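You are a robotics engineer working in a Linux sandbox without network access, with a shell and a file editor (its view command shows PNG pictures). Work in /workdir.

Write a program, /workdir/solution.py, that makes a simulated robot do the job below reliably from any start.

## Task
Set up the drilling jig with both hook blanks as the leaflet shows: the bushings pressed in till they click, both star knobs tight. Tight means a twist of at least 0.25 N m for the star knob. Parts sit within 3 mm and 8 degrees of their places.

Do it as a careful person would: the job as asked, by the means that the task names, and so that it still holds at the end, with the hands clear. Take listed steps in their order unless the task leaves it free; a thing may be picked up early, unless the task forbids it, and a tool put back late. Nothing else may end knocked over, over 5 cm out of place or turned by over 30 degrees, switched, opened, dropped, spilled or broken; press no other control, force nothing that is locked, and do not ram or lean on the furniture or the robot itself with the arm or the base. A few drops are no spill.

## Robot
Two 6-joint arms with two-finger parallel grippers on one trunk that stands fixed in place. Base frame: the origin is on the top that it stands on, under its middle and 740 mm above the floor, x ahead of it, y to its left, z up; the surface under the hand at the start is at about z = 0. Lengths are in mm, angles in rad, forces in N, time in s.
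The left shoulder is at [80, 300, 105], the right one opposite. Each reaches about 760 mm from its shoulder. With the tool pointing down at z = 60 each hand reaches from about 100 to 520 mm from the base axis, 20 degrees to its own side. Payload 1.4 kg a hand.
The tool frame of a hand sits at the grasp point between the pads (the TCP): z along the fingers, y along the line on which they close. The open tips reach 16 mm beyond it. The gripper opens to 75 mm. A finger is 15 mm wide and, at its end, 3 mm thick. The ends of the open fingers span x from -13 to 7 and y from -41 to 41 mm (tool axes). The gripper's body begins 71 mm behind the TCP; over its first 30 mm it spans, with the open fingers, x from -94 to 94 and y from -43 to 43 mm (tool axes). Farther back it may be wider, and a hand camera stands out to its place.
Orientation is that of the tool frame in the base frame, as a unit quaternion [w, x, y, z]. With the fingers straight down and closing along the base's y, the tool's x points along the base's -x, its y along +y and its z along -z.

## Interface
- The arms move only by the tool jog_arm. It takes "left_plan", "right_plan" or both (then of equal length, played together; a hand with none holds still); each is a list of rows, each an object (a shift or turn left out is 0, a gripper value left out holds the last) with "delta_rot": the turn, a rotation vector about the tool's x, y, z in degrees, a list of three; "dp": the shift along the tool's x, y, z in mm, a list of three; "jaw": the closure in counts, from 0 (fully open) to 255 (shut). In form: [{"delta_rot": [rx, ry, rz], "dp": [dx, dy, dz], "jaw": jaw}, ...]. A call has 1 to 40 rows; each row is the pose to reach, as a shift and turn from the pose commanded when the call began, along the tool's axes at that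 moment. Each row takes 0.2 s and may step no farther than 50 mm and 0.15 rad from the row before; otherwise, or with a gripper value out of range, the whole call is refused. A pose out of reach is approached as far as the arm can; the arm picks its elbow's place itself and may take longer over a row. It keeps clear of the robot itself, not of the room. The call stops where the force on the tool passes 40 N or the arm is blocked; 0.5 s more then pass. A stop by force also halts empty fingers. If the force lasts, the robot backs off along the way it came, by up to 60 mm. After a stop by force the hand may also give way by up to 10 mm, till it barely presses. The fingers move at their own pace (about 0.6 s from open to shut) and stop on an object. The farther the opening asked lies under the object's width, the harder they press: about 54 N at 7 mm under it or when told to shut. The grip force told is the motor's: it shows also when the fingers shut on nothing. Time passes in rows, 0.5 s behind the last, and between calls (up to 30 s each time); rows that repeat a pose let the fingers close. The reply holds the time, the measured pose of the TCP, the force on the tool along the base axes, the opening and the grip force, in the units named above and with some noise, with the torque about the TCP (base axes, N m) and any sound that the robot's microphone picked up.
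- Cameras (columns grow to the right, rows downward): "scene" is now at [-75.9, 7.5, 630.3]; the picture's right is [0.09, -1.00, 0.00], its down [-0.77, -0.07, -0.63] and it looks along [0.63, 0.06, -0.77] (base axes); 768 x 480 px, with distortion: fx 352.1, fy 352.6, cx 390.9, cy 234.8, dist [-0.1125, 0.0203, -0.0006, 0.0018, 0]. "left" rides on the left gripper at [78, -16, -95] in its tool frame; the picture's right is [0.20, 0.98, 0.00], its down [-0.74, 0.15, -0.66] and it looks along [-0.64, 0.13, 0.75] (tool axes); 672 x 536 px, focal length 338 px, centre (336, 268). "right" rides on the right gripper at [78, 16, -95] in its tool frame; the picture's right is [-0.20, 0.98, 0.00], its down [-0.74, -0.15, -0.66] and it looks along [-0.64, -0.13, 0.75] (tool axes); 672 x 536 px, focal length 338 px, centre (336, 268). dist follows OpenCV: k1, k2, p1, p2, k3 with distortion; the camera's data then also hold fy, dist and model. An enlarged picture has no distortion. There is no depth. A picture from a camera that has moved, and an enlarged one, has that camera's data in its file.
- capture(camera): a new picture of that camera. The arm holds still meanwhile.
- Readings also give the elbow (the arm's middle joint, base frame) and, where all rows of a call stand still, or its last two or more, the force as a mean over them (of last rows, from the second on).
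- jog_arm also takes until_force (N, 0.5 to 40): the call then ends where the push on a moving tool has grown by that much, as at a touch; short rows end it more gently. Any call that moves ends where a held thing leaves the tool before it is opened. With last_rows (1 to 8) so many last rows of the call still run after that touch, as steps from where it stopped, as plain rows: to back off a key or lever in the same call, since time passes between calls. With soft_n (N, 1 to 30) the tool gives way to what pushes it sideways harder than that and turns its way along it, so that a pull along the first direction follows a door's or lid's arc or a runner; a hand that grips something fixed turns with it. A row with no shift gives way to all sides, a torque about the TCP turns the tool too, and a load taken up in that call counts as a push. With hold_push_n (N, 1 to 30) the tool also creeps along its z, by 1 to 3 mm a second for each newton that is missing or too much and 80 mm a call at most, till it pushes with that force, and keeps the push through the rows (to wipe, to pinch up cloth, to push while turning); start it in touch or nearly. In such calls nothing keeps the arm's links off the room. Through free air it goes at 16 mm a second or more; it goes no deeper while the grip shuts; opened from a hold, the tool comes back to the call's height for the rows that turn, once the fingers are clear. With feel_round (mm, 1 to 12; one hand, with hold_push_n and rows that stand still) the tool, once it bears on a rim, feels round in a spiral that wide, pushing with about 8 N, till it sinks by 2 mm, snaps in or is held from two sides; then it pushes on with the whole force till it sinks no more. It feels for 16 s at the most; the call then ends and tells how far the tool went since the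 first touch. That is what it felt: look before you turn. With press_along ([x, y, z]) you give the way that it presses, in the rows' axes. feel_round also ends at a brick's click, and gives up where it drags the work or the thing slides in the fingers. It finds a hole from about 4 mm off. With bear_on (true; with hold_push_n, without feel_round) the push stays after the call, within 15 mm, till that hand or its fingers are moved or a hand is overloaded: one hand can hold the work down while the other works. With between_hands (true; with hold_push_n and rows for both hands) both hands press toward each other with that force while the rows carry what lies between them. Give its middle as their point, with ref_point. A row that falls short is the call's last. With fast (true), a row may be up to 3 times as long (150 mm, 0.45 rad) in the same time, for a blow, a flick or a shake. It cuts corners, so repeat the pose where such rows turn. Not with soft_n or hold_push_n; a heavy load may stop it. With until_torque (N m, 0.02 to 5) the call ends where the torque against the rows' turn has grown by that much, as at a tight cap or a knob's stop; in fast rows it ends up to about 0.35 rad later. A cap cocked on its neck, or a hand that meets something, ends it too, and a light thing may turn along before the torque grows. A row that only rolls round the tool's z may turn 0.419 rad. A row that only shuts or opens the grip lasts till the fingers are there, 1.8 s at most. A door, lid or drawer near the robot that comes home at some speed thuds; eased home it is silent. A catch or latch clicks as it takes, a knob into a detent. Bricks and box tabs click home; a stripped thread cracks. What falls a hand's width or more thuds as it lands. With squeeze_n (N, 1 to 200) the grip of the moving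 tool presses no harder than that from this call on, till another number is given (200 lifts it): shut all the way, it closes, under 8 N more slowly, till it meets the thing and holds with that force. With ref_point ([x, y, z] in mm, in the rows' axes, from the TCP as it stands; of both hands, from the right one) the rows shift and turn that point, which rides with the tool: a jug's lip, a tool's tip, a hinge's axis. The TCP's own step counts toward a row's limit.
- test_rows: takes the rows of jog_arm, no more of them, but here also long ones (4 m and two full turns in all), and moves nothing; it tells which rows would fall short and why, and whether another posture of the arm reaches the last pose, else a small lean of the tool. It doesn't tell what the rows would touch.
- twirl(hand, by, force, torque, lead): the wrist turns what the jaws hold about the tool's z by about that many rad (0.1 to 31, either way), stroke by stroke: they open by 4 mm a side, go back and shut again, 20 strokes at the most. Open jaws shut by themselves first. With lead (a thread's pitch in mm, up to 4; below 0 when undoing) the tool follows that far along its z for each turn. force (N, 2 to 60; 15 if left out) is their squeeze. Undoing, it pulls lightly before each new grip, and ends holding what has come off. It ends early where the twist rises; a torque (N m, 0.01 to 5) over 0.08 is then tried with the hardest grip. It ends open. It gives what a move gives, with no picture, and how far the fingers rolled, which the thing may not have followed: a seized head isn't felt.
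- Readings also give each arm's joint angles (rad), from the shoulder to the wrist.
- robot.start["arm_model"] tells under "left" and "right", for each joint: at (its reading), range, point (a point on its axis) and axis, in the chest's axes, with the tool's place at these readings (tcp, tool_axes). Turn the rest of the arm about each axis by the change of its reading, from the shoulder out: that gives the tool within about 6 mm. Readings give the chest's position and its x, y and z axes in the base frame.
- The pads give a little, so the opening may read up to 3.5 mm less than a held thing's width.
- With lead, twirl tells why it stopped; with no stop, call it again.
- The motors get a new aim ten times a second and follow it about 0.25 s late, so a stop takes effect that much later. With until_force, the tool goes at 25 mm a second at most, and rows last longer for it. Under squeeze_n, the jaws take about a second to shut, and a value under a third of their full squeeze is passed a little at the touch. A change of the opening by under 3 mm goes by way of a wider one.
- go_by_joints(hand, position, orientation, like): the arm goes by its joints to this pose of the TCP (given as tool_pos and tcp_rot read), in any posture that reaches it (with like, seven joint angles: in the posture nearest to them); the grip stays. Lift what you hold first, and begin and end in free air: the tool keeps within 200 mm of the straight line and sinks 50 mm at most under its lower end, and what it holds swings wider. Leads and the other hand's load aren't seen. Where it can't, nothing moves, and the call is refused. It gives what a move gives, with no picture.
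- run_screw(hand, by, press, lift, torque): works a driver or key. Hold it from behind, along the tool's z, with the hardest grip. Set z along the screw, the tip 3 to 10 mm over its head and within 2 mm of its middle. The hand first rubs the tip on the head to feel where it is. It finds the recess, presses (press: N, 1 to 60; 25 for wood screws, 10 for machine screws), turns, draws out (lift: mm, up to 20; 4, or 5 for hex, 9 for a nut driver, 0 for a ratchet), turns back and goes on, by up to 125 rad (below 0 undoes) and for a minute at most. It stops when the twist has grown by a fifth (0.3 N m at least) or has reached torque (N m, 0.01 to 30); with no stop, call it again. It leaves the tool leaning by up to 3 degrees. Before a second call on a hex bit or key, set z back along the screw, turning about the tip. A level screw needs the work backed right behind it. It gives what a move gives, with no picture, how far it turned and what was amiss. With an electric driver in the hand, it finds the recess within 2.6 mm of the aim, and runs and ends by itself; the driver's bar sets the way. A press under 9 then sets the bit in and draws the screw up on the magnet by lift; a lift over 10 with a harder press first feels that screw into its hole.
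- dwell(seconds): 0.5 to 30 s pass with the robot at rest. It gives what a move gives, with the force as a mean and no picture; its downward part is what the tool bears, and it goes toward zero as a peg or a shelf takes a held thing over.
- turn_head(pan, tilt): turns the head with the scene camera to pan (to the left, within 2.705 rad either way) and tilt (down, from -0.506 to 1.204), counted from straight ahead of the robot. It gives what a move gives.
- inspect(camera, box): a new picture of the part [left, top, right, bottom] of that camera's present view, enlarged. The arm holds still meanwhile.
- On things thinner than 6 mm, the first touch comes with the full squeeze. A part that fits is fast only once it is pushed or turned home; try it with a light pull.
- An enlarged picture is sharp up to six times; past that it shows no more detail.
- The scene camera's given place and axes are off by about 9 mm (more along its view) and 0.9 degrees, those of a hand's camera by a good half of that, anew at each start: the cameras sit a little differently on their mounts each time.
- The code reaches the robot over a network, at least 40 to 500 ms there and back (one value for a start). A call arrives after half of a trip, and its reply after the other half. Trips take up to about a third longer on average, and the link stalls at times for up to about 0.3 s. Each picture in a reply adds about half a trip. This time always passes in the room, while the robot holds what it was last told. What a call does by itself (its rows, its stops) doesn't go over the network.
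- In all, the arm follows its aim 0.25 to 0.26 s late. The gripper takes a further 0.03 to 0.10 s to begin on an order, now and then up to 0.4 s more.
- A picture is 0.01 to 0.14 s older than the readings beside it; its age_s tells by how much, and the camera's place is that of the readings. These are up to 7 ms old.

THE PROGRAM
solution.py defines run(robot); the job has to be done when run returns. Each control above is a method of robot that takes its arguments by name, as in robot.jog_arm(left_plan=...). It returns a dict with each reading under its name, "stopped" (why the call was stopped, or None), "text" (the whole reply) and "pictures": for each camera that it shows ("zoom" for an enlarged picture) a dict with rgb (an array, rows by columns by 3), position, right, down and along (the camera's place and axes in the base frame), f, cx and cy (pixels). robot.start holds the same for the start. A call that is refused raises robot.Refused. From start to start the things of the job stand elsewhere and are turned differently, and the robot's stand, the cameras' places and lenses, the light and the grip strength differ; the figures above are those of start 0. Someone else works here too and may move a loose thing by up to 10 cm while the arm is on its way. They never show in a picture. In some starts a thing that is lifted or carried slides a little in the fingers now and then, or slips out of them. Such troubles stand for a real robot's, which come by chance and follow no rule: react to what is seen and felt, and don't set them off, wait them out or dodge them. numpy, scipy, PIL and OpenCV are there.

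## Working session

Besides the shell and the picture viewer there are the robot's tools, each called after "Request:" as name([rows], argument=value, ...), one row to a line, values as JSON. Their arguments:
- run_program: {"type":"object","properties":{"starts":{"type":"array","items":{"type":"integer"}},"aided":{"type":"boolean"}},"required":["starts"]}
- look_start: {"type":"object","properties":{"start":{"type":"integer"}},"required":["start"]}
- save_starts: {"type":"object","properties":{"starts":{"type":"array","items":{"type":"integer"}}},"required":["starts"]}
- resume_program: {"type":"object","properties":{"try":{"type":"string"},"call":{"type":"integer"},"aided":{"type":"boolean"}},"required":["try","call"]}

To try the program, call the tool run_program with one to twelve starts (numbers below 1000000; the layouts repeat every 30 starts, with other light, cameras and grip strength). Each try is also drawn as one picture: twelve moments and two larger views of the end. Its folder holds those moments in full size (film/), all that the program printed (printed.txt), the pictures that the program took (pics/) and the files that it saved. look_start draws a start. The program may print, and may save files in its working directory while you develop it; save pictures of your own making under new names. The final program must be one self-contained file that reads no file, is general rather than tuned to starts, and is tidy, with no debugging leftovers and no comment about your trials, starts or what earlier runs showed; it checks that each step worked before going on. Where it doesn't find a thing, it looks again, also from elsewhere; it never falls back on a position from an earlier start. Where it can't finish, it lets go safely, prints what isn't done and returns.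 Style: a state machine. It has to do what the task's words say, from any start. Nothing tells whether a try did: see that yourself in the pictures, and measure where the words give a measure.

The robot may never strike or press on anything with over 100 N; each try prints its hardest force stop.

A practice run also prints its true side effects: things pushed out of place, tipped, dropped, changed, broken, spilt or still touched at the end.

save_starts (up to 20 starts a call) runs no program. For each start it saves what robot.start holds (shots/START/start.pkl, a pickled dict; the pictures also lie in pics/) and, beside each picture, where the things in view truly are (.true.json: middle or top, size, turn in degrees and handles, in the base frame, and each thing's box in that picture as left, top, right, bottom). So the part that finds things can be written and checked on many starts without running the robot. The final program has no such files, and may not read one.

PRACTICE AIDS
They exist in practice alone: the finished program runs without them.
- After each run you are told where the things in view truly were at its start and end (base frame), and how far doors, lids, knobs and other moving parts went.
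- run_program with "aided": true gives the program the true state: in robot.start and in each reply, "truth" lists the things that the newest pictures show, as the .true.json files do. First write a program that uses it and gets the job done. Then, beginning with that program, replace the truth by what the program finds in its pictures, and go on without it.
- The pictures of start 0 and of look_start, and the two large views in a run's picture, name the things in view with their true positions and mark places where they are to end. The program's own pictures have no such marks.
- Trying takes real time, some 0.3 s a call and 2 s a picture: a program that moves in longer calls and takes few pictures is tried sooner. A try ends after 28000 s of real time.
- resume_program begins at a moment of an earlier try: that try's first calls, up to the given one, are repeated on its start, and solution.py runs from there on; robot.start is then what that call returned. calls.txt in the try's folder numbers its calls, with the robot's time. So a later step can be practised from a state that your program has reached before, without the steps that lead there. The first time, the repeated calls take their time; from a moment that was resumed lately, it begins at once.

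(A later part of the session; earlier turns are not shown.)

```bash
cd /workdir; cat src/j_job.py
```

```text
# ---------------------------------------------------------------------------
# The job
# ---------------------------------------------------------------------------

State = enum.Enum('State', 'ORIENT SURVEY CHOOSE SEARCH EXAMINE APPROACH GRASP CARRY SET_DOWN INSERT '
                           'CHECK PRESS RUN_DOWN TIGHTEN RECOVER GIVE_UP FINISH END')

PATIENCE = 14       # how often a state may come up within one step of the leaflet
HEAD_POSES = ((0.0, 0.86), (0.2, 0.8), (-0.2, 0.8), (0.0, 0.95))
SPIRALS = ((3.0, 3), (3.8, 4), (4.6, 5), (5.6, 6))     # radius and rounds
CLICK_FORCES = (10, 18, 28)
TIGHT_TWIST = 0.6   # as read, which leaves room for the joints' friction in the reading


def vantage(arm, bearing, radius, height, spin):
    """A posture with the fingers down, given from the arm's pedestal."""
    foot = pose(arm.model.site[:3, 3] * (1, 1, 0))
    return arm.above(foot @ turn(Z, bearing) @ shift(radius, 0, height) @ turn(Z, spin) @ turn(Y, 180 * DEG), 0)


class Job:
    def __init__(self, robot):
        self.link, self.world = Link(robot), World()
        self.arms = [Arm(self.link, 'left', 1), Arm(self.link, 'right', -1)]
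        self.sight = Sight(self.link, self.world, self.arms)
        self.seat = self.part = self.planner = self.transfer = self.arm = None
        self.oriented = False
        self.hovers = 0     # how often the grip has been changed on the way to a part
        self.visits = Counter()

    def run(self, state=State.ORIENT):
        while state is not State.END:
            self.visits[state] += 1
            if self.visits[state] > PATIENCE:
                state = State.GIVE_UP
            try:
                state = getattr(self, state.name.lower())()
            except Trouble as trouble:
                print(f'{state.name.lower()}: {trouble}')
                self.note_mishap(state)
                state = State.RECOVER

    # States

    def orient(self):
        """Find the board and the leaflet, and learn the errors of each arm."""
        for arm in self.arms:
            arm.follow([PARKED], jaw=FULL_OPENING)
        self.sight.locate_board(*HEAD_POSES[(self.visits[State.ORIENT] - 1) % len(HEAD_POSES)])
        for arm in self.arms:
            outward = self.world.things['base'].pose[:3, 3] - arm.model.site[:3, 3]
            for spin in (40 * DEG, -40 * DEG):
                arm.travel(vantage(arm, math.atan2(outward[Y], outward[X]), 240, 150, spin * arm.side), self.world.terrain())
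                if not arm.model.sightings:
                    self.sight.locate_fingers(arm)
                self.sight.look(arm)
            if not arm.model.sightings:
                raise Trouble(f'the {arm.name} camera does not show the board')
            self.park(arm)
        self.oriented = True
        return State.SURVEY

    def survey(self):
        """Look over the whole table for the loose parts."""
        self.use(None)
        self.sight.survey()
        return State.CHOOSE

    def choose(self):
        """Take the next seat of the leaflet, and a loose part and a grip for it."""
        self.seat = next((seat for seat in self.world.seats if not seat.done), None)
        if not self.seat:
            return State.TIGHTEN
        if self.seat.part:
            return State.RUN_DOWN if self.seat.kind is KNOB else State.PRESS
        parts = self.world.loose(self.seat.kind)
        if not parts:
            return State.SEARCH
        if self.part not in parts:
            self.part = max(parts, key=lambda part: part.pose[Y, 3])
        self.planner = Planner(self.world, self.arms, self.part, self.seat)
        self.transfer, self.hovers = self.planner.transfer(), 0
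        return State.APPROACH if self.transfer else State.EXAMINE

    def search(self):
        """Look with the hands' cameras where the scene camera cannot see."""
        kind = self.seat.kind
        for radius, spins, bearings in ((190, (75, -75), (-35, 35)), (330, (0,), (-70, -35, 0, 35, 70))):
            for arm in self.arms[::-1]:
                self.use(arm)
                for bearing, spin in itertools.product(bearings, spins):
                    with contextlib.suppress(NoWay):
                        arm.travel(vantage(arm, bearing * DEG, radius, 190, spin * DEG), self.world.terrain())
                        self.sight.take_stock([self.sight.look(arm)], kind, arm)
                    if self.world.loose(kind):
                        return State.CHOOSE
        print(f'No {kind.name} is to be seen.')
        return State.SURVEY if self.visits[State.SEARCH] < 3 else State.GIVE_UP

    def examine(self):
        """Look closely, each time from another side, at a part for which no grip has been found."""
        place = self.part.pose[:3, 3]
        arm = self.use(min(self.arms, key=lambda arm: norm(arm.model.site[:3, 3] - place)))
        x, y, _ = place - arm.model.site[:3, 3]
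        spin = (0, 60, -60)[self.visits[State.EXAMINE] % 3] * DEG
        arm.travel(vantage(arm, math.atan2(y, x), np.clip(math.hypot(x, y), 190, 440), 120, spin), self.world.terrain())
        self.sight.locate(arm, self.part)
        return State.CHOOSE

    def approach(self):
        """Hover over the part and locate it closely; the best grip may then be another."""
        part, earlier = self.part, self.transfer
        arm = self.use(earlier.arm)
        arm.travel(arm.above(earlier.pick, part.kind.clearance(part.pose) + 35), self.world.terrain(), earlier.grip.opening)
        self.sight.locate(arm, part)
        self.hovers += 1
        self.transfer = self.planner.transfer(earlier, 2 * self.hovers ** 2)
        if not self.transfer:
            return State.EXAMINE
        distance, angle = gap(self.transfer.pick, earlier.pick)
        same = self.transfer.arm is arm and self.transfer.grip.pinch is earlier.grip.pinch
        return State.GRASP if same and distance < 20 and angle < 25 * DEG else State.APPROACH

    def grasp(self):
        """Go down to the part, shut the fingers on it and lift it."""
        arm, part, grip = self.arm, self.part, self.transfer.grip
        rise, on_part = part.kind.clearance(part.pose), inv(part.pose) @ self.transfer.pick
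        arm.glide(withdrawn(self.transfer.pick, rise))
        slant = 0.2 if part.kind.long or np.abs(part.pose[Z, :3]).max() > 0.9999 else 2
        if not self.sight.refit(arm, self.sight.close_up(arm, part), part, (2, 2, 0.3 + slant / 3, slant, slant, 2)):
            return State.APPROACH
        pick = part.pose @ on_part
        arm.settle(withdrawn(pick, rise), 3)
        if arm.glide(pick, pace=8, may_touch=True, until_force=14) and gap(arm.tool, pick)[0] > 4:
            raise Trouble(f'the fingers met something on their way to the {part.kind.name}')
        arm.settle(pick, 1.5)
        arm.set_jaw(0)
        if not self.grips_part():
            raise Trouble(f'the fingers shut to {arm.width:.1f} mm on the {part.kind.name}')
        arm.held, arm.hold = part, inv(arm.tool) @ part.pose
        arm.rise(rise, pace=12)
        self.sight.check_hold(arm)
        return State.CARRY

    def carry(self):
        """Bring the part over its seat, or over the place where it is to be put down."""
        arm, final = self.arm, self.transfer.final
        goal = self.over_seat(self.seat.entry + 6) if final else shift(z=15) @ self.transfer.put
        arm.travel(arm.above(goal, 8), self.world.terrain(without=self.part))
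        arm.glide(goal, pace=10)
        return State.INSERT if final else State.SET_DOWN

    def set_down(self):
        """Put the part on the ground, to be taken up with another grip."""
        arm, part = self.arm, self.part
        self.sight.look(arm)
        self.sight.check_hold(arm)
        drop = self.planner.terrain.room(apply(part.pose, part.kind.shape.vertices), 0, 0)
        arm.glide(shift(z=-drop) @ arm.tool, pace=5, may_touch=True, until_force=8)
        self.let_go()
        return State.CHOOSE

    def insert(self):
        """Feel the part into the mouth of its seat, and push it down."""
        arm, seat, part = self.arm, self.seat, self.part
        clicks = self.link.clicks
        self.aim()
        if not (self.find_mouth() and self.slide_down()):
            arm.rise(max(seat.entry - self.misfit(part.pose)[1], 0) + 8, pace=6)
            if self.visits[State.INSERT] % 4 == 0:
                raise Trouble(f'the {seat.name} does not go in from this grip')
            return State.INSERT
        if part.kind is BUSHING:
            seat.fast = self.click_home(clicks)
        if part.kind is KNOB:
            self.start_thread()
        self.let_go()
        return State.CHECK

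    def check(self):
        """See whether the part sits in its seat."""
        arm, seat, part = self.arm, self.seat, self.part
        rest = seat.let_go if part.kind is KNOB else 0
        left_at, goal = part.pose, shift(z=rest) @ part.kind.nearest_twin(self.world.seat_pose(seat), part.pose)
        part.pose = goal
        view = self.sight.look(arm)
        self.locate_jig(view)
        # A blank's outline tells little of its height, but one that is too high would seem to lie aside.
        doubt = (2, 2, 0.3, 0.5, 0.5, 2) if part.kind is BLANK else (1.5, 1.5, 2.5, 2, 2, 2)
        seen = self.sight.refit(arm, view if part.kind.long else self.sight.close_up(arm, part), part, doubt)
        aside, above = self.misfit(part.pose)
        if not seat.fast and (not seen or aside > 3 or above > rest + (7 if part.kind is BUSHING else 3)):
            print(f'The {seat.name} is not in its place yet.')
            part.pose = part.pose if seen else left_at
            self.sight.locate(arm, part)
            return State.CHOOSE
        part.pose = pose((*part.pose[:2, 3], goal[Z, 3])) @ turn(Z, heading(part.pose))
        seat.part = part
        # A bushing that stays flush under the fingertips' push has clicked unheard.
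        presses = self.visits[State.PRESS]
        if part.kind is KNOB or part.kind is BUSHING and not seat.fast and not (presses and above < min(presses, 2.5)):
            return State.CHOOSE
        return self.step_done()

    def press(self):
        """Push a bushing home with the shut fingertips."""
        arm, seat, part = self.use(self.transfer.arm), self.seat, self.part
        tool = pose(part.pose[:3, 3] + UP * part.kind.size[Z] / 2, self.transfer.put[:3, :3]) @ shift(-1, 0, -TIP)
        arm.travel(arm.above(tool, 25), self.world.terrain(), 0)
        self.sight.look(arm)
        arm.glide(shift(z=6) @ tool, pace=8)
        arm.settle(shift(z=6) @ tool, 1)
        clicks = self.link.clicks
        arm.press(4, [arm.joints] * 4)
        seat.fast = self.click_home(clicks)
        arm.rise(30, pace=10)
        arm.set_jaw(FULL_OPENING / 2)
        seat.part = None
        return State.CHECK

    def run_down(self):
        """Screw a knob down to just over the bar, which would tip if only one knob bore on it."""
        self.wind(self.seat, 0.9)
        return self.step_done() if self.height_of(self.seat) < 2.2 else State.RUN_DOWN

    def tighten(self):
        """Tighten the knobs in turn, till neither gives any more."""
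        knobs = [seat for seat in self.world.seats[::-1] if seat.kind is KNOB]
        self.seat = next((seat for seat in knobs if not seat.fast), None)
        if not self.seat:
            return State.FINISH
        angle, tight = self.wind(self.seat, -2.5)
        if angle > 0.6:
            for seat in knobs:
                seat.fast = False
        self.seat.fast = tight and self.height_of(self.seat) < 2.5
        return State.TIGHTEN

    def recover(self):
        """Get the hand clear, put down what it holds, and look at the table anew."""
        if not self.oriented:
            return State.ORIENT
        arm = self.arm
        if arm and arm.held and self.grips_part():
            buried = -self.planner.terrain.room(apply(self.part.pose, self.part.kind.bulk), 2, 8)
            arm.rise(max(buried, 0), pace=8)
            self.transfer = self.planner.way_out(self.transfer)
            return State.CARRY
        if arm and arm.held:
            self.world.remove(arm.held)
            arm.held = None
        if arm:
            arm.set_jaw(min(max(arm.width + 12, 30), FULL_OPENING), may_touch=True)
            if arm.tool[Z, 3] < 110:
                arm.rise(25, pace=8, may_touch=True)
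        return State.SURVEY

    def give_up(self):
        """Lower what is held till it touches, let go and draw back."""
        arm = self.arm
        with contextlib.suppress(Trouble):
            if arm and arm.held:
                arm.glide(shift(z=-arm.held.kind.lowest(arm.held.pose)) @ arm.tool, pace=5, may_touch=True, until_force=10)
        with contextlib.suppress(Trouble):
            if arm and arm.held:
                self.let_go()
        return State.FINISH

    def finish(self):
        """Take the hands clear and report."""
        with contextlib.suppress(Trouble):
            self.use(None)
        undone = [f'the {seat.name} is not ' + ('in place' if not seat.part else 'tight' if seat.kind is KNOB else 'pressed home')
                  for seat in self.world.seats if not seat.done or seat.kind is KNOB and not seat.fast]
        print(f'Not done: {"; ".join(undone)}.' if undone else 'The jig is set up.')
        return State.END

    # Parts of the states

    def step_done(self):
        self.seat.done = True
        for record in (self.visits, self.sight.phantoms, *(arm.mishaps for arm in self.arms)):
            record.clear()
        return State.CHOOSE

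    def note_mishap(self, state):
        """Make the next try differ from the one that failed."""
        if self.transfer and state in (State.APPROACH, State.GRASP):
            self.transfer.arm.mishaps.append(self.transfer.pick)
        elif state in (State.CARRY, State.SET_DOWN, State.INSERT) and self.grips_part():
            self.arm.mishaps.append(self.transfer.put)

    def park(self, arm):
        if np.abs(arm.joints - PARKED).max() > 0.1:
            arm.travel(PARKED, self.world.terrain(), jaw=FULL_OPENING)

    def use(self, arm):
        """Only one arm works at a time."""
        for other in self.arms:
            if other is not arm:
                self.park(other)
        self.arm = arm
        return arm

    def grips_part(self):
        return -5.5 < self.arm.width - self.transfer.grip.pinch.width < 3

    def let_go(self):
        arm, part = self.arm, self.part
        arm.held = None
        arm.set_jaw(self.transfer.grip.opening)
        arm.rise(part.kind.clearance(part.pose), pace=10)
        arm.follow([arm.above(arm.tool, 20)])

    def over_seat(self, height):
        """The tool's pose that holds the part so high over its seat."""
        goal = self.part.kind.nearest_twin(self.world.seat_pose(self.seat), self.transfer.put @ self.arm.hold)
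        return shift(z=height) @ goal @ inv(self.arm.hold)

    def misfit(self, T):
        """By how much a pose of the part lies, at most, beside and over its seat."""
        kind = self.part.kind
        miss = apply(T, kind.bulk) - apply(kind.nearest_twin(self.world.seat_pose(self.seat), T), kind.bulk)
        return norm(miss[:, :2], axis=1).max(), miss[:, Z].max()

    def height_of(self, seat):
        return (seat.part.pose - self.world.seat_pose(seat))[Z, 3]

    def locate_jig(self, view):
        """The jig has some play in its cleats, and each part in the jig."""
        world, sideways = self.world, (0.7, 0.7, 0.02, 0.01, 0.01, 0.3)
        self.sight.refit(self.arm, view, world.things['base'], sideways, riders=world.seated())
        if self.seat.host != 'base':
            self.sight.refit(self.arm, view, world.host(self.seat), sideways)

    def aim(self):
        """Steer the part close over its seat."""
        arm, seat = self.arm, self.seat
        for _ in range(3):
            arm.jog(arm.spiral(arm.tool, *SPIRALS[0]), may_touch=True)
            self.locate_jig(self.sight.look(arm))
            self.sight.check_hold(arm)
            goal = self.over_seat(seat.entry + 5)
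            distance, angle = gap(goal, arm.tool)
            if distance < 5 and angle * self.part.kind.radius < 3:
                break
            arm.glide(goal, pace=8)

    def find_mouth(self):
        """Circle on the rim with a light touch, aiming anew after each spiral. Tells whether the part has entered."""
        arm, seat = self.arm, self.seat
        centre = self.over_seat(seat.entry + 1.5)
        for spiral in SPIRALS:
            arm.press(1.5, arm.spiral(centre, *spiral))
            borne = self.sight.borne_pose(arm)
            if self.misfit(borne)[1] < seat.entry - 2.4:
                return True
            move = self.part.kind.nearest_twin(self.world.seat_pose(seat), borne) @ inv(borne)
            middle = borne[:3, 3]
            centre = about(middle, UP * heading(move), (apply(move, middle) - middle) * (1, 1, 0)) @ arm.tool
        return False

    def slide_down(self):
        """Push the part on, wriggling it past whatever it catches on. Tells whether it is near its place."""
        arm, seat, stalls = self.arm, self.seat, 0
        while stalls < 3:
            height = arm.tool[Z, 3]
            arm.press(4, arm.spiral(arm.tool, 2 + stalls, 2 + stalls))
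            stalls += height - arm.tool[Z, 3] < 1.5
            if self.misfit(self.part.pose)[1] < seat.let_go + 2.5 + 2 * stalls:
                break
        return self.misfit(self.sight.borne_pose(arm))[1] < min(seat.entry - 2.4, seat.let_go + 8)

    def click_home(self, clicks):
        """Press ever harder till one more click is heard, then ease off. Tells whether it was heard."""
        arm = self.arm
        for force in CLICK_FORCES:
            if self.link.clicks == clicks:
                arm.press(force, [arm.joints] * 6)
        arm.press(1.5, [arm.joints] * 5)
        return self.link.clicks > clicks

    def start_thread(self):
        """Give the held knob its first turn, as far as the wrist allows."""
        arm, knob = self.arm, self.part
        start = knob.pose
        postures = arm.solve(np.array([about(start[:3, 3], -UP * k * STROKE_STEP) @ arm.tool for k in range(1, 13)]))
        postures = postures[np.cumprod(slack(postures) > 0.06) > 0]
        arm.jog(postures, may_touch=True, until_torque=0.35)

    def wind(self, seat, height):
        """Screw a knob down to a height over its seat, or till it is tight. Tells how far it turned, and if it is tight."""
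        knob, terrain = seat.part, self.world.terrain(without=seat.part)
        arm, stroke = plan_stroke(sorted(self.arms, key=lambda arm: arm is not self.arm), terrain, knob.pose)
        self.use(arm).travel(arm.above(knob.pose @ stroke[0], 35), self.world.terrain(), KNOB_OPENING)
        self.locate_jig(self.sight.look(arm))
        knob.pose = pose((*self.world.seat_pose(seat)[:2, 3], knob.pose[Z, 3]), knob.pose[:3, :3])
        arm.glide(knob.pose @ stroke[0], pace=8)
        lead = THREAD_PITCH * STROKE_STEP / (2 * math.pi)
        steps, turned, tight = round((self.height_of(seat) - height) / lead), 0.0, False
        while steps > 0 and not tight:
            tools = np.array([shift(z=-lead * k) @ knob.pose @ grip for k, grip in enumerate(stroke[:steps + 1])])
            arm.set_jaw(0)
            if not 30 < arm.width < 44:
                raise Trouble(f'the fingers shut to {arm.width:.1f} mm on the {seat.name}')
            if arm.jog(arm.solve(tools[1:]), may_touch=True, until_torque=0.3):
                tight = self.strain_knob(knob)
            done = int(np.argmin(gap(tools, arm.tool)[1]))
            knob.pose = shift(z=-lead * done) @ knob.pose
            steps, turned = steps - max(done, 4), turned + done * STROKE_STEP
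            arm.set_jaw(KNOB_OPENING, may_touch=True)
            if steps > 0 and not tight:
                arm.jog(arm.solve(knob.pose @ stroke[done % 2:done + 1:2])[::-1], fast=True)
        arm.rise(35, pace=12)
        counted = knob.pose
        self.sight.look(arm)
        if not self.sight.refit(arm, self.sight.close_up(arm, knob), knob, (0.3, 0.3, 2, 0.1, 0.1, 8), spins=KNOB.spins):
            raise Trouble(f'the {seat.name} is not seen on its stud')
        print(' knob', seat.name, turned, tight, 'counted', counted[2, 3], 'seen', knob.pose[:3, 3])
        return turned, tight

    def strain_knob(self, knob):
        """Turn on by small steps, reading the twist at rest. Tells whether it has become tight."""
        arm = self.arm
        for _ in range(10):
            if arm.twist > TIGHT_TWIST:
                return True
            posture = arm.solve(about(knob.pose[:3, 3], -UP * 0.03) @ arm.tool)
            if slack(posture) < 0.02:
                break
            arm.jog([posture], may_touch=True)
        return arm.twist > TIGHT_TWIST


def run(robot):
    Job(robot).run()
```

```bash
cd /workdir; cat dev/log.py; for f in tools/tr.sh tools/state.py tools/dev.py tools/finds.py tools/fits.py tools/pics.py tools/twist.py tools/att.py tools/fake.py tools/plantest.py tools/sub.py tools/build.py; do echo "=== $f"; cat $f; done
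```

```text
# ---- development only: logging
import pickle, time, traceback
np.set_printoptions(precision=2, suppress=True, linewidth=200)
LOG = {'calls': [], 'fits': [], 'states': []}
SHAPES = {id(v): k for k, v in dict(TABLE=TABLE, BOARD=BOARD, FITTINGS=FITTINGS, BASE=BASE, LEAFLET=LEAFLET, POST=POST, PEDESTAL=PEDESTAL, PALM=PALM).items()}
SHAPES.update({id(v): f'FINGERS[{k}]' for k, v in FINGERS.items()}); SHAPES.update({id(v): f'LIMBS[{k}]' for k, v in enumerate(LIMBS)})
for _n in ('PLATE', 'BLANK', 'BAR', 'BUSHING', 'KNOB'):
    SHAPES[id(eval(_n))] = _n; SHAPES[id(eval(_n).shape)] = _n + '.shape'
    SHAPES.update({id(g): f'{_n}.grips[{k}]' for k, g in enumerate(eval(_n).grips)})
NOW = {'job': None, 'truth': None}
VERBOSE = True
say, TRACE = print, []
def print(*a): TRACE.append(' '.join(map(str, a)))
_call = Link.call
def call(self, control, **kw):
    reply = _call(self, control, **kw)
    n = len(LOG['calls']) + 1
    for name, p in reply.get('pictures', {}).items(): p['file'] = f'{n + 1:03d}_{name}.png'
    if reply.get('truth'): NOW['truth'] = reply['truth']
    LOG['calls'].append((control, kw, {k: v for k, v in reply.items() if k not in ('pictures', 'truth')}))
    if control not in ('capture', 'inspect', 'turn_head') and VERBOSE:
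        h = kw.get('hand') or ('left' if 'left_plan' in kw else 'right'); arm = NOW['job'].arms[h == 'right']
        rows = kw.get(h + '_plan', [])
        extra = [l for l in reply['text'].split('\n') if not l.startswith(('time:', 'left_', 'right_', 'chest', 'head', 'left joints', 'right joints', 'truth'))]
        print(f"    #{n} t{reply['time']:.1f} {control[:5]} {h[0]} n{len(rows)}", {k: v for k, v in kw.items() if 'plan' not in k and k != 'press_along'} or '', 'tool', arm.tool[:3, 3], 'F', reply[h + '_wrist_force'], 'Tz', reply[h + '_torque'][2], 'w', arm.width, reply[h + '_grasp_force'], reply['stopped'] or '', ' | '.join(extra)[:400])
    return reply
Link.call = call
_view = View.__init__
def view_init(self, picture, T):
    _view(self, picture, T); self.meta = {k: v for k, v in picture.items() if k != 'rgb'}
View.__init__ = view_init
def packed(bodies): return {n: (SHAPES.get(id(s)), T.copy()) for n, (s, T) in bodies.items()}
_align = align
def align(views, bodies, names, pivot, sigma, axes=np.eye(3), riders=(), **kw):
    t = time.process_time(); fit = _align(views, bodies, names, pivot, sigma, axes, riders, **kw)
    LOG['fits'].append(dict(views=[(v.meta, v.pose.copy()) for v in views], bodies=packed(bodies), names=list(names), pivot=np.array(pivot, float), sigma=np.array(sigma, float), axes=axes.copy(), riders=list(riders), move=fit.move, support=fit.support, count=fit.count))
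    if VERBOSE and names[0] not in ('part', 'leaflet'): print(f"      fit{len(LOG['fits']) - 1} {views[0].meta.get('file')} {names[0]} sup {fit.support:.2f} n{fit.count}", (apply(fit.move, pivot) - pivot) @ axes, rot_vector(fit.move) @ axes / DEG, f'{time.process_time() - t:.1f}s')
    return fit
def freeze(o, seen):
    if isinstance(o, Link): return ('@', 'LINK')
    if isinstance(o, (Planner, Terrain)): return None
    if isinstance(o, Counter): return ('@', 'Counter()')
    if isinstance(o, View): return ('@view', o.meta, o.pose.copy(), o.rgb.shape)
    if isinstance(o, State): return ('@', 'State.' + o.name)
    if isinstance(o, (Shape, Kind, Grip)): return ('@', SHAPES[id(o)])
    if isinstance(o, (list, tuple)): return type(o)(freeze(x, seen) for x in o)
    if isinstance(o, dict): return {k: freeze(v, seen) for k, v in o.items()}
    if hasattr(o, '__dict__'):
        if id(o) in seen: return ('@ref', seen[id(o)])
        seen[id(o)] = len(seen)
        return ('@obj', type(o).__name__, seen[id(o)], freeze(o.__dict__, seen))
    return o
def thaw(o, seen, link):
    if isinstance(o, tuple) and o and isinstance(o[0], str) and o[0].startswith('@'):
        if o[0] == '@': return link if o[1] == 'LINK' else eval(o[1])
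        if o[0] == '@view': return View({**o[1], 'rgb': np.zeros(o[3])}, o[2])
        if o[0] == '@ref': return seen[o[1]]
        x = seen[o[2]] = object.__new__(eval(o[1])); x.__dict__.update(thaw(o[3], seen, link)); return x
    if isinstance(o, (list, tuple)): return type(o)(thaw(x, seen, link) for x in o)
    if isinstance(o, dict): return {k: thaw(v, seen, link) for k, v in o.items()}
    return o
def logged(state):
    inner = getattr(Job, state.name.lower())
    def method(self):
        n = len(LOG['calls']); tr = self.transfer
        LOG['states'].append((n, state.name, freeze(self, {}), {k: v for k, v in self.link.readings.items() if k not in ('pictures', 'truth', 'arm_model')}))
        print(f"== [{len(LOG['states']) - 1}] call {n} t{self.link.readings['time']:.0f} {state.name}", self.seat.name if self.seat else '', f'{tr.arm.name} lean {math.degrees(math.atan2(-tr.pick[2, 0], -tr.pick[2, 2])):.0f} cost {tr.cost:.1f} final {tr.final}' if tr and state.name in ('APPROACH', 'GRASP') else '')
        return inner(self)
    setattr(Job, state.name.lower(), method)
for _s in State:
    if _s is not State.END: logged(_s)
_finds = Finder.finds
def finds(self, *a):
    t = time.process_time(); out = _finds(self, *a)
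    LOG.setdefault('finds', []).append(dict(view=(self.view.meta, self.view.pose.copy()), kind=SHAPES[id(self.kind)], bodies=packed(self.bodies), args=a, out=[(f.pose, f.score) for f in out]))
    print(f"      find{len(LOG['finds']) - 1} {self.view.meta.get('file')} {self.kind.name} {time.process_time() - t:.1f}s", *(f"| {f.score:.2f} {f.pose[:3, 3].round(1)} t{math.degrees(math.acos(np.clip(f.pose[2, 2], -1, 1))):.0f} y{heading(f.pose) / DEG:.0f}" for f in out if f.score > .15))
    return out
Finder.finds = finds
_misfit = Job.misfit
def misfit(self, T):
    out = _misfit(self, T); print('   misfit', np.round(out, 1)); return out
Job.misfit = misfit
RESUME = None
def run(robot):
    NOW['truth'] = robot.start.get('truth')
    job, state = Job(robot), State.ORIENT
    if RESUME:
        import base64, zlib
        n, name, frozen, readings = pickle.loads(zlib.decompress(base64.b64decode(RESUME)))
        link = job.link; link.readings = {**readings, **robot.start}
        fresh = job; job = thaw(frozen, {}, link); state = State[name]
        for a, b in [(job, fresh), (job.sight, fresh.sight), (job.world, fresh.world), *zip(job.arms, fresh.arms), *zip(job.world.seats, fresh.world.seats)]:
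            for k, v in b.__dict__.items(): a.__dict__.setdefault(k, v)
        if job.part and job.seat and job.part.name in job.world.things: job.planner = Planner(job.world, job.arms, job.part, job.seat)
    NOW['job'] = job
    try:
        job.run(state)
    except Exception:
        say(traceback.format_exc()[-600:]); print(traceback.format_exc())
    finally:
        for arm in job.arms: print(arm.name, 'errors', arm.model.errors[:3], arm.model.errors[3:] / DEG, 'mount', arm.mount[:3, 3])
        LOG['world'] = packed(job.world.bodies())
        pickle.dump(LOG, open('log.pkl', 'wb')); open('trace.txt', 'w').write('\n'.join(TRACE) + '\n')
        say(' / '.join(t[:110] for t in TRACE if not t.startswith((' ', '==', 'left errors', 'right errors')))[-700:])
=== tools/tr.sh
#!/bin/bash
# usage: tr.sh RUN first_state last_state [all]
f=$(ls -d /workdir/runs/$1*|head -1)/trace.txt
if [ -z "$2" ]; then grep -v '^    #\|^      ' $f | cut -c1-150; exit; fi
awk -v a=$2 -v b=$3 '/^== \[/{split($2,p,/[][]/); n=p[2]+0} n>=a&&n<=b' $f | { if [ -z "$4" ]; then grep -v ' board sup 0\.[6-9]\| base sup 0\.[6-9]'; else cat; fi; } | sed -E "s/ +/ /g; s/\[ /[/g; s/ jog_a//; s/ [0-9.]+s$//; s/'//g; s/hold_push_n: /hp/; s/_(left|right|zoom).png//; s/; the commanded pose.*//" | cut -c1-230
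=== tools/state.py
# exec it; job=at('016_start0',33) -> the Job as it stood at that state (no robot)
import glob,sys,json,os
exec(''.join(open(f).read() for f in sorted(glob.glob('/workdir/src/*.py'))+['/workdir/dev/log.py']))
class NoRobot:
    Refused=RuntimeError
    start={}
def at(run,k):
    L=pickle.load(open(glob.glob(f'/workdir/runs/{run}*')[0]+'/log.pkl','rb'))
    n,name,frozen,readings=L['states'][k]
    fresh=Job(NoRobot()); link=fresh.link; link.readings=dict(readings); job=thaw(frozen,{},link)
    for a,b in [(job,fresh),(job.sight,fresh.sight),(job.world,fresh.world),*zip(job.arms,fresh.arms),*zip(job.world.seats,fresh.world.seats)]:
        for k,v in b.__dict__.items(): a.__dict__.setdefault(k,v)
    NOW['job']=job
    return job
=== tools/dev.py
import pickle, glob, json, os, sys, time
exec(''.join(open(f).read() for f in sorted(glob.glob('/workdir/src/*.py'))))
np.set_printoptions(precision=2,suppress=True,linewidth=170)
def qpose(p,q): return pose(p,Rotation.from_quat(np.roll(q,-1)).as_matrix())
def overlay(view,bodies,names,out=None,sc=1):
    d=Drawing(view,bodies); e=Edges(d,bodies,names,2)
    im=cv2.resize(np.clip(view.rgb[...,::-1],0,255).astype(np.uint8),None,fx=sc,fy=sc,interpolation=cv2.INTER_CUBIC)
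    for (u,v),o in zip(e.uv,e.outline): cv2.circle(im,(int(((u+.5)*sc-.5)*16),int(((v+.5)*sc-.5)*16)),10,(255,0,255) if o else (0,255,255),-1,cv2.LINE_AA,4)
    if out: cv2.imwrite(out,im)
    return im
def grid(ims,cols,out,sc=1):
    ims=[cv2.resize(i,None,fx=sc,fy=sc,interpolation=cv2.INTER_AREA) for i in ims]
    H=max(i.shape[0] for i in ims);W=max(i.shape[1] for i in ims); M=np.zeros(((len(ims)+cols-1)//cols*H,cols*W,3),np.uint8)
    for k,i in enumerate(ims): M[k//cols*H:k//cols*H+i.shape[0],k%cols*W:k%cols*W+i.shape[1]]=i
    cv2.imwrite(out,M)
NAMED={'red nest plate':PLATE,'guide bar':BAR,'hook blank':BLANK,'drill bushing':BUSHING,'star knob':KNOB}
def truth(s): return json.load(open(f'shots/{s%30}/pics/000_scene.true.json'))['things']
class FakeRobot:
    Refused=RuntimeError
    def __init__(s,n): s.start=pickle.load(open(f'shots/{n}/start.pkl','rb'))
def load(run):
    """log of a run, with the picture files of its fits resolved"""
    run=run if run.startswith('runs') else glob.glob(f'runs/{run}*')[0]
    L=pickle.load(open(run+'/log.pkl','rb')); L['run']=run
    files=[f for f in sorted(glob.glob(run+'/pics/*.png')) if not os.path.basename(f).startswith('000_')]
    names=[f'{k+2:03d}_'+('zoom' if c=='inspect' else kw['camera'])+'.png' for k,(c,kw,r) in enumerate(L['calls']) if c in('capture','inspect')]
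    L['files']=dict(zip(names,files[len(files)-len(names):])); return L
def view_of(L,meta,T): return View({**meta,'rgb':cv2.imread(L['files'][meta['file']])[...,::-1]},T.copy())
def unpacked(b): return {n:(eval(s),T) for n,(s,T) in b.items()}
def fit_args(L,k):
    f=L['fits'][k]; return [view_of(L,*v) for v in f['views']],unpacked(f['bodies']),f['names'],f['pivot'],f['sigma'],f['axes'],f['riders']
def fit_picture(L,k,sc=1):
    f=L['fits'][k]; views,bodies,names,*_=fit_args(L,k)
    moved={n:(s,f['move']@T if n in names or n in f['riders'] else T) for n,(s,T) in bodies.items()}
    im=overlay(views[0],moved,names,sc=sc); cv2.putText(im,f"{k} {names[0]} {f['support']:.2f}",(5,20),0,.6,(0,0,255),2); return im
=== tools/finds.py
# usage: finds.py RUN:k ...   re-runs logged finds, crops with overlay -> /tmp/m.png
exec(open('/workdir/tools/dev.py').read())
def finder_of(L,k):
    f=L['finds'][k]; v=view_of(L,*f['view']); bodies=unpacked(f['bodies']); kind=eval(f['kind'])
    return Finder(v,kind,bodies,Terrain({n:b for n,b in bodies.items() if 'finger' not in n and 'limb' not in n})),f
def crop(v,kind,T,bodies=None,size=220):
    uv,d=v.project(T[:3,3]); sc=size/(2.9*kind.radius*v.f/d)
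    im=overlay(v,{**bodies,'p':(kind.shape,T)},['p'],sc=sc) if bodies is not None else cv2.resize(np.clip(v.rgb[...,::-1]*1.3,0,255).astype(np.uint8),None,fx=sc,fy=sc,interpolation=cv2.INTER_CUBIC)
    return cv2.getRectSubPix(im,(size,size),tuple(float(a) for a in uv*sc))
def tilt(T): return math.degrees(math.acos(np.clip(T[2,2],-1,1)))
if __name__=='__main__':
    ims=[]; logs={}
    for a in sys.argv[1:]:
        r,k=a.split(':'); L=logs.get(r) or logs.setdefault(r,load(r)); F,f=finder_of(L,int(k)); t=time.time(); a0=f['args']; out=F.finds(*((pose(a0[0]),a0[1]) if a0 and np.ndim(a0[0])==1 else a0))
        print(a,f'{time.time()-t:.1f}s',[(round(o.score,2),o.pose[:3,3].round(1),round(tilt(o.pose))) for o in out])
        if out: ims+=[crop(F.view,F.kind,out[0].pose),crop(F.view,F.kind,out[0].pose,F.bodies)]
    grid(ims,6,'/tmp/m.png')
=== tools/fits.py
exec(open('/workdir/tools/dev.py').read())
L=load(sys.argv[1]); ks=[int(k) for k in sys.argv[4:]]
grid([fit_picture(L,k) for k in ks],int(sys.argv[2]),'/tmp/m.png',float(sys.argv[3]))
=== tools/pics.py
# usage: pics.py RUN cols scale n n n   (numbers as in the trace) -> /tmp/m.png
exec(open('/workdir/tools/dev.py').read())
L=load(sys.argv[1]); ims=[]
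for n in sys.argv[4:]:
    k=[k for k in L['files'] if int(k.split('_')[0])==int(n)][0]; im=cv2.imread(L['files'][k]); cv2.putText(im,k,(5,20),0,.6,(0,0,255),2); ims.append(im)
grid(ims,int(sys.argv[2]),'/tmp/m.png',float(sys.argv[3]))
=== tools/twist.py
import re,sys,glob
for f in sorted(glob.glob(f'/workdir/runs/{sys.argv[1]}*/trace.txt')):
    print(f.split('/')[-2]); line=''; on=False
    for l in open(f):
        if l.startswith('=='):
            if line: print('  ',line)
            on='TIGHTEN' in l or 'RUN_DOWN' in l; line=l.split()[5][:3]+' ' if on else ''; rd='RUN_DOWN' in l
        m=re.match(r' +#\d+ t\S+ jog_a (\w) n(\d+) (.*?)tool.*Tz (\S+) w (\S+) \S+ (.*)',l)
        if on and m and float(m[5])<45:
            if 'until_torque' in m[3]: line+=(f"{float(m[4])*100:.0f} " if rd else f"[{m[1]}{m[2]}{'!'+m[6].split()[3] if 'stopped' in m[6] else ''}:{float(m[4])*100:.0f}] ")
            elif not rd: line+=f"{float(m[4])*100:.0f} "
        if on and l.startswith(' knob'): p=l.split(); line+=f"=> {p[1]} {float(p[3]):.1f} {p[4]} z{l.split()[-1].strip(']')}"
=== tools/att.py
# attitude test set: python tools/att.py KIND
exec(open('/workdir/tools/finds.py').read().split("if __name__")[0])
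kind=eval(sys.argv[1]); name=[n for n,k in NAMED.items() if k is kind][0]; cases=[]
for r in sorted(glob.glob('runs/01[02]_*')):
    L=load(r); b=np.array([o for o in L['truth'] if 'board' in o['name']][0]['centre'])*[1,1,0]
    for meta,T,bod in L['survey'][1:]:
        v=view_of(L,meta,T); bodies={n:x for n,x in unpacked(bod).items() if 'limb' not in n}; F=None
        for o in [o for o in L['truth'] if o['name']==name]:
            c=o['centre']-b
            if v.inside(v.project(c)[0],30): F=F or Finder(v,kind,bodies,Terrain(bodies)); cases.append((r[5:]+' survey',F,c,o['tilt']))
for line in open('tools/labels.txt'):
    r,kn,t,*ks=line.split()
    if kn==sys.argv[1]:
        L=load(r)
        for k in ks: F,f=finder_of(L,int(k)); cases.append((f'{r}:{k}',F,f['out'][0][0][:3,3],float(t)))
_fitted=Finder.fitted; tries=[]
def fitted(self,*a): f=_fitted(self,*a); tries.append(f); return f
Finder.fitted=fitted; bad=0; ims=[]; margins=[]
for nm,F,c,t in cases:
    tries.clear(); out=F.finds(c,kind.radius+8)
    if not out: print(nm,'none'); continue
    good=[f.merit for f in tries if abs(tilt(f.pose)-t)<15]; wrong=[f for f in tries if abs(tilt(f.pose)-t)>=15]; w=max(wrong,key=lambda f:f.merit) if wrong else None
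    g=max(good,default=0); m=g/(w.merit+1e-6) if w else 9; margins.append(min(m,2))
    if m<1.05 or (t>20 and 'survey' not in nm): print(nm,t,f'good {g:.2f} wrong {w.merit:.2f} t{tilt(w.pose):.0f} score {out[0].score:.2f}')
    if m<1: bad+=1; ims+=[crop(F.view,kind,out[0].pose),crop(F.view,kind,out[0].pose,F.bodies)]
print('bad',bad,'of',len(cases),'mean margin',np.mean(margins))
if ims: grid(ims[:24],6,'/tmp/m.png')
=== tools/fake.py
# offline logic test: python tools/fake.py LAYOUT [slip]   (no physics, ideal arms)
import glob,sys,json,os
exec(''.join(open(f).read() for f in sorted(glob.glob('/workdir/src/*.py'))+['/workdir/dev/log.py']))
NAMED={'red nest plate':PLATE,'guide bar':BAR,'hook blank':BLANK,'drill bushing':BUSHING,'star knob':KNOB}
class Fake:
    class Refused(Exception): pass
    def __init__(s,n,events=()):
        tr=json.load(open(f'/workdir/shots/{n}/pics/000_scene.true.json'))['things']; s.w=World(); s.events=dict(events); s.n=0; s.t=0
        b=np.array([o for o in tr if 'board' in o['name']][0]['centre'])*[1,1,0]; s.B=shift(*-b); s.rng=np.random.default_rng(n)
        seen=list(tr)
        for cam in('left','right'):
            for o in json.load(open(f'/workdir/shots/{n}/pics/000_{cam}.true.json'))['things']:
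                if all(o['centre']!=p['centre'] for p in seen): seen.append(o)
        for r in glob.glob(f'/workdir/runs/01[02]_start{n}/log.pkl'): seen=pickle.load(open(r,'rb'))['truth']
        s.w.add('post',POST,s.B)
        for side in BOTH: s.w.add(f'p{side}',PEDESTAL,s.B@shift(60,300*side,105))
        for o in seen:
            if 'leaflet' in o['name']: s.w.add('leaflet',LEAFLET,pose((o['centre']-b)*[1,1,0])@turn(Z,(o['yaw']+90)*DEG)@shift(-95))
        ter=s.w.terrain()
        for o in seen:
            if o['name'] in NAMED:
                k=NAMED[o['name']]; T=pose(o['centre']-b)@turn(Z,o['yaw']*DEG)@turn(X,o['tilt']*DEG if k.round or o['tilt']>45 else 0)
                s.w.add_part(k,shift(z=-ter.room(apply(T,k.shape.points),-2,0))@T)
        s.tool={h:s.B@shift(399,300*side,130)@turn(Y,180*DEG) for h,side in(('left',1),('right',-1))}; s.width={'left':75.,'right':75.}; s.held={}; s.tq=0
        s.mount={h:Arm(None,h,side).mount for h,side in(('left',1),('right',-1))}; s.head=(0,.86); s.start=s.reply()
    def reply(s,**kw):
        r={'time':s.t,'stopped':None,'text':''}
        for h,T in s.tool.items():
            T=inv(s.B)@T; r.update({h+'_tool_pos':T[:3,3].tolist(),h+'_tcp_rot':np.roll(Rotation.from_matrix(T[:3,:3]).as_quat(),1).tolist(),h+'_gripper_width':round(s.width[h],1),h+'_wrist_force':[0,0,0],h+'_torque':[0,0,round(s.tq,2)],h+'_grasp_force':0})
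        return {**r,**kw}
    def turn_head(s,pan,tilt): s.head=(pan,tilt); return s.reply()
    def capture(s,camera): return {'pictures':{camera:s.shot(camera,None)},'text':'','stopped':None}
    def inspect(s,camera,box): return {'pictures':{'zoom':s.shot(camera,box)},'text':'','stopped':None}
    def shot(s,cam,box):
        W,H,f=(768,480,352) if cam=='scene' else (672,536,338); cx,cy=W/2,H/2; bodies=s.w.bodies()
        if cam=='scene': T=s.B@shift(-76,7,630)@turn(Z,s.head[0])@turn(Y,s.head[1])@pose((0,0,0),np.array([[0,0,1],[-1,0,0],[0,-1,0.]]))
        else:
            T=s.tool[cam]@s.mount[cam]; side=1 if cam=='left' else -1
            bodies.update({f'f{k}':(FINGERS[k,k==side],s.tool[cam]@shift(y=k*s.width[cam]/2)) for k in BOTH})
        if box: z=W/(box[2]-box[0]); f*=z; cx=(cx-box[0])*z; cy=(cy-box[1])*z
        p=dict(rgb=np.zeros((H,W,3)),f=f,cx=cx,cy=cy); v=View(p,T); d=Drawing(v,bodies)
        n=d.planes@T[:3,:3].T; n/=-norm(n,axis=1)[:,None]-1e-12; tone=COLOURS[d.materials,:3].copy(); tone[:,0]+=0.35*(n@np.array([-.3,.3,.9])-.8)
        rgb=np.exp(tone@inv(TONE).T)[d.face]-8; Tb=inv(s.B)@T
        return {**p,'rgb':np.clip(cv2.GaussianBlur(rgb,(0,0),.7)+s.rng.normal(size=rgb.shape)*2,0,255).astype(np.uint8),'position':Tb[:3,3],'right':Tb[:3,0],'down':Tb[:3,1],'along':Tb[:3,2]}
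    def seat_of(s,part):
        for seat in s.w.seats:
            if seat.kind is part.kind and (seat.host=='base' or any(o.name==seat.host and o.part for o in s.w.seats)):
                G=s.w.seat_pose(seat)
                if norm((G-part.pose)[:2,3])<1.6 and part.pose[2,3]<G[2,3]+seat.entry+8 and part.pose[2,2]>.98: return seat,G
        return None,None
    def jog_arm(s,left_plan=None,right_plan=None,hold_push_n=None,until_torque=None,fast=False,**kw):
        h='left' if left_plan else 'right'; rows=left_plan or right_plan; T0=s.tool[h]; out={}; s.n+=1; s.t+=.2*len(rows)+.5; side=1 if h=='left' else -1
        Ts=[T0@pose(r['dp'],rot_matrix(np.array(r['delta_rot'])*DEG)) for r in rows]; assert 0<len(rows)<=40
        d,a=gap(np.array([T0,*Ts[:-1]]),np.array(Ts))
        if d.max()>50*(3 if fast else 1) or a.max()>.15*(3 if fast else 1): raise s.Refused(f'row too long {d.max()} {a.max()}')
        ev=s.events.get(s.n)
        if 'jaw' in rows[0]:
            want=75*(1-rows[0]['jaw']/255)
            if h in s.held and want>s.width[h]+2:
                p,_=s.held.pop(h); seat,G=s.seat_of(p); s.tq=0
                if seat: seat.part=p; p.pose=shift(z=min(p.pose[2,3]-G[2,3],7.3) if p.kind is KNOB else 0)@p.kind.nearest_twin(G,p.pose)
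                else: s.settle(p)
            if h not in s.held:
                for p in s.w.things.values():
                    if p.kind and want<s.width[h]:
                        P=apply(inv(T0)@p.pose,p.shape.points); P=P[(np.abs(P[:,0]+2)<9)&(P[:,2]<16)&(P[:,2]>-10)&(np.abs(P[:,1])<s.width[h]/2+1)]
                        if len(P) and np.ptp(P[:,1])>want+1:
                            s.held[h]=(p,shift(y=-(P[:,1].max()+P[:,1].min())/2)@inv(T0)@p.pose); want=np.ptp(P[:,1])-1
                s.width[h]=want
        for T in Ts:
            if slack(joints_for(side,inv(s.B@shift(60,300*side,105))@T))<-.02: out['text']='out of reach'; break
            prev=s.tool[h]; s.tool[h]=T
            if h in s.held:
                p,hold=s.held[h]; on=any(x.part is p for x in s.w.seats) and p.kind is KNOB
                if on:
                    ang=rot_vector(T@inv(prev))[2]; p.pose=shift(z=ang*1.25/2/math.pi)@p.pose@turn(Z,ang)
                    if p.pose[2,3]<70.5:
                        s.tq+=-ang*9 if not until_torque else .2; p.pose[2,3]=70.5
                        if until_torque: out['stopped']='torque'; break
                else:
                    p.pose=T@hold
                    for x in s.w.seats:
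                        if x.part is p: x.part=None
        if h in s.held and hold_push_n:
            p,hold=s.held[h]; seat,G=s.seat_of(p)
            if seat and s.rng.random()<.7: dz=G[2,3]+seat.let_go-p.pose[2,3]; out['heard']='snap' if hold_push_n>20 and s.rng.random()<.5 else None
            else: dz=-s.w.terrain(p).room(apply(p.pose,p.shape.points),0,0)-1
            s.tool[h]=shift(z=dz)@s.tool[h]; p.pose=s.tool[h]@hold
        elif hold_push_n:
            s.tool[h]=shift(z=-6*(hold_push_n<10))@s.tool[h]; out['heard']='snap' if hold_push_n>20 else None
        if h in s.held and len(rows)>6 and not hold_push_n and not until_torque and s.events.get('slip',0)>s.rng.random():
            p,_=s.held.pop(h); s.width[h]=0; p.pose=shift(-60,-50)@p.pose; s.settle(p); out['stopped']='the held thing left the tool'
        return s.reply(**out)
    def settle(s,p):
        for ax in ([Z] if p.kind.round else [Y,Z]):
            t=turn_onto(p.pose[:3,ax],UP*np.sign(p.pose[2,ax]))
            if norm(t)<.5: p.pose=about(p.pose[:3,3],t)@p.pose
        p.pose=shift(z=-s.w.terrain(p).room(apply(p.pose,p.shape.points),-2,0))@p.pose
if __name__=='__main__':
    os.makedirs(f'/tmp/fake{sys.argv[1]}',exist_ok=True); os.chdir(f'/tmp/fake{sys.argv[1]}'); t=time.time()
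    r=Fake(int(sys.argv[1]),{'slip':float(sys.argv[2])} if len(sys.argv)>2 else {}); run(r)
    say(f'sim {r.t:.0f}s real {time.time()-t:.0f}s pictures',sum(c[0] in('capture','inspect') for c in LOG['calls']),[s.name for s in r.w.seats if not s.part])
=== tools/plantest.py
exec(open('/workdir/tools/fake.py').read().split("if __name__")[0])
def setup(n):
    r=Fake(n); link=Link(r); arms=[Arm(link,'left',1),Arm(link,'right',-1)]
    for a in arms: a.model.site=r.B@a.stand
    return r,arms
def lean(T): return math.degrees(math.acos(np.clip(-T[2,2],-1,1)))
def chain(r,arms,part,seat):
    out=[]; T0=part.pose
    for k in range(5):
        P=Planner(r.w,arms,part,seat); t=P.transfer()
        if not t: out.append('NONE'); break
        out.append(f'{t.arm.name[0]} w{t.grip.pinch.width} c{t.cost:.1f} lean {lean(t.pick):.0f}>{lean(t.put):.0f}')
        if t.final: break
        part.pose=t.put@inv(t.grip.tool)
        part.pose=t.put@inv(t.pick)@part.pose if False else part.pose; r.settle(part); out[-1]+=f' at {part.pose[:2,3].round()} t{math.degrees(math.acos(np.clip(part.pose[2,2],-1,1))):.0f}'
    part.pose=T0; return out
if __name__=='__main__':
  for n in map(int,sys.argv[1:]):
    r,arms=setup(n); w=r.w
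    for seat in w.seats:
        parts=w.loose(seat.kind)
        if not parts: say(n,seat.name,'no part'); continue
        part=max(parts,key=lambda p:p.pose[1,3]); t=time.time(); c=chain(r,arms,part,seat)
        if len(c)>1 or 'NONE' in c or float(c[0].split()[2][1:])>3: say(n,seat.name,part.pose[:3,3].round(),f't{math.degrees(math.acos(np.clip(part.pose[2,2],-1,1))):.0f}',c,f'{time.time()-t:.1f}s')
        part.pose=w.seat_pose(seat); seat.part=part
=== tools/sub.py
def sub(p,*pairs):
    p='/workdir/'+p; s=open(p).read()
    for a,b in pairs:
        assert a in s,(p,a)
        s=s.replace(a,b)
    open(p,'w').write(s)
=== tools/build.py
import glob,sys
src=''.join(open(f).read() for f in sorted(glob.glob('/workdir/src/*.py'))).rstrip()+'\n'
extra=''.join('\n\n'+open(f).read() for f in sys.argv[1:])
open('/workdir/solution.py','w').write(src+extra)
compile(src+extra,'solution.py','exec')
print(len(src.split('\n')),'lines')
```

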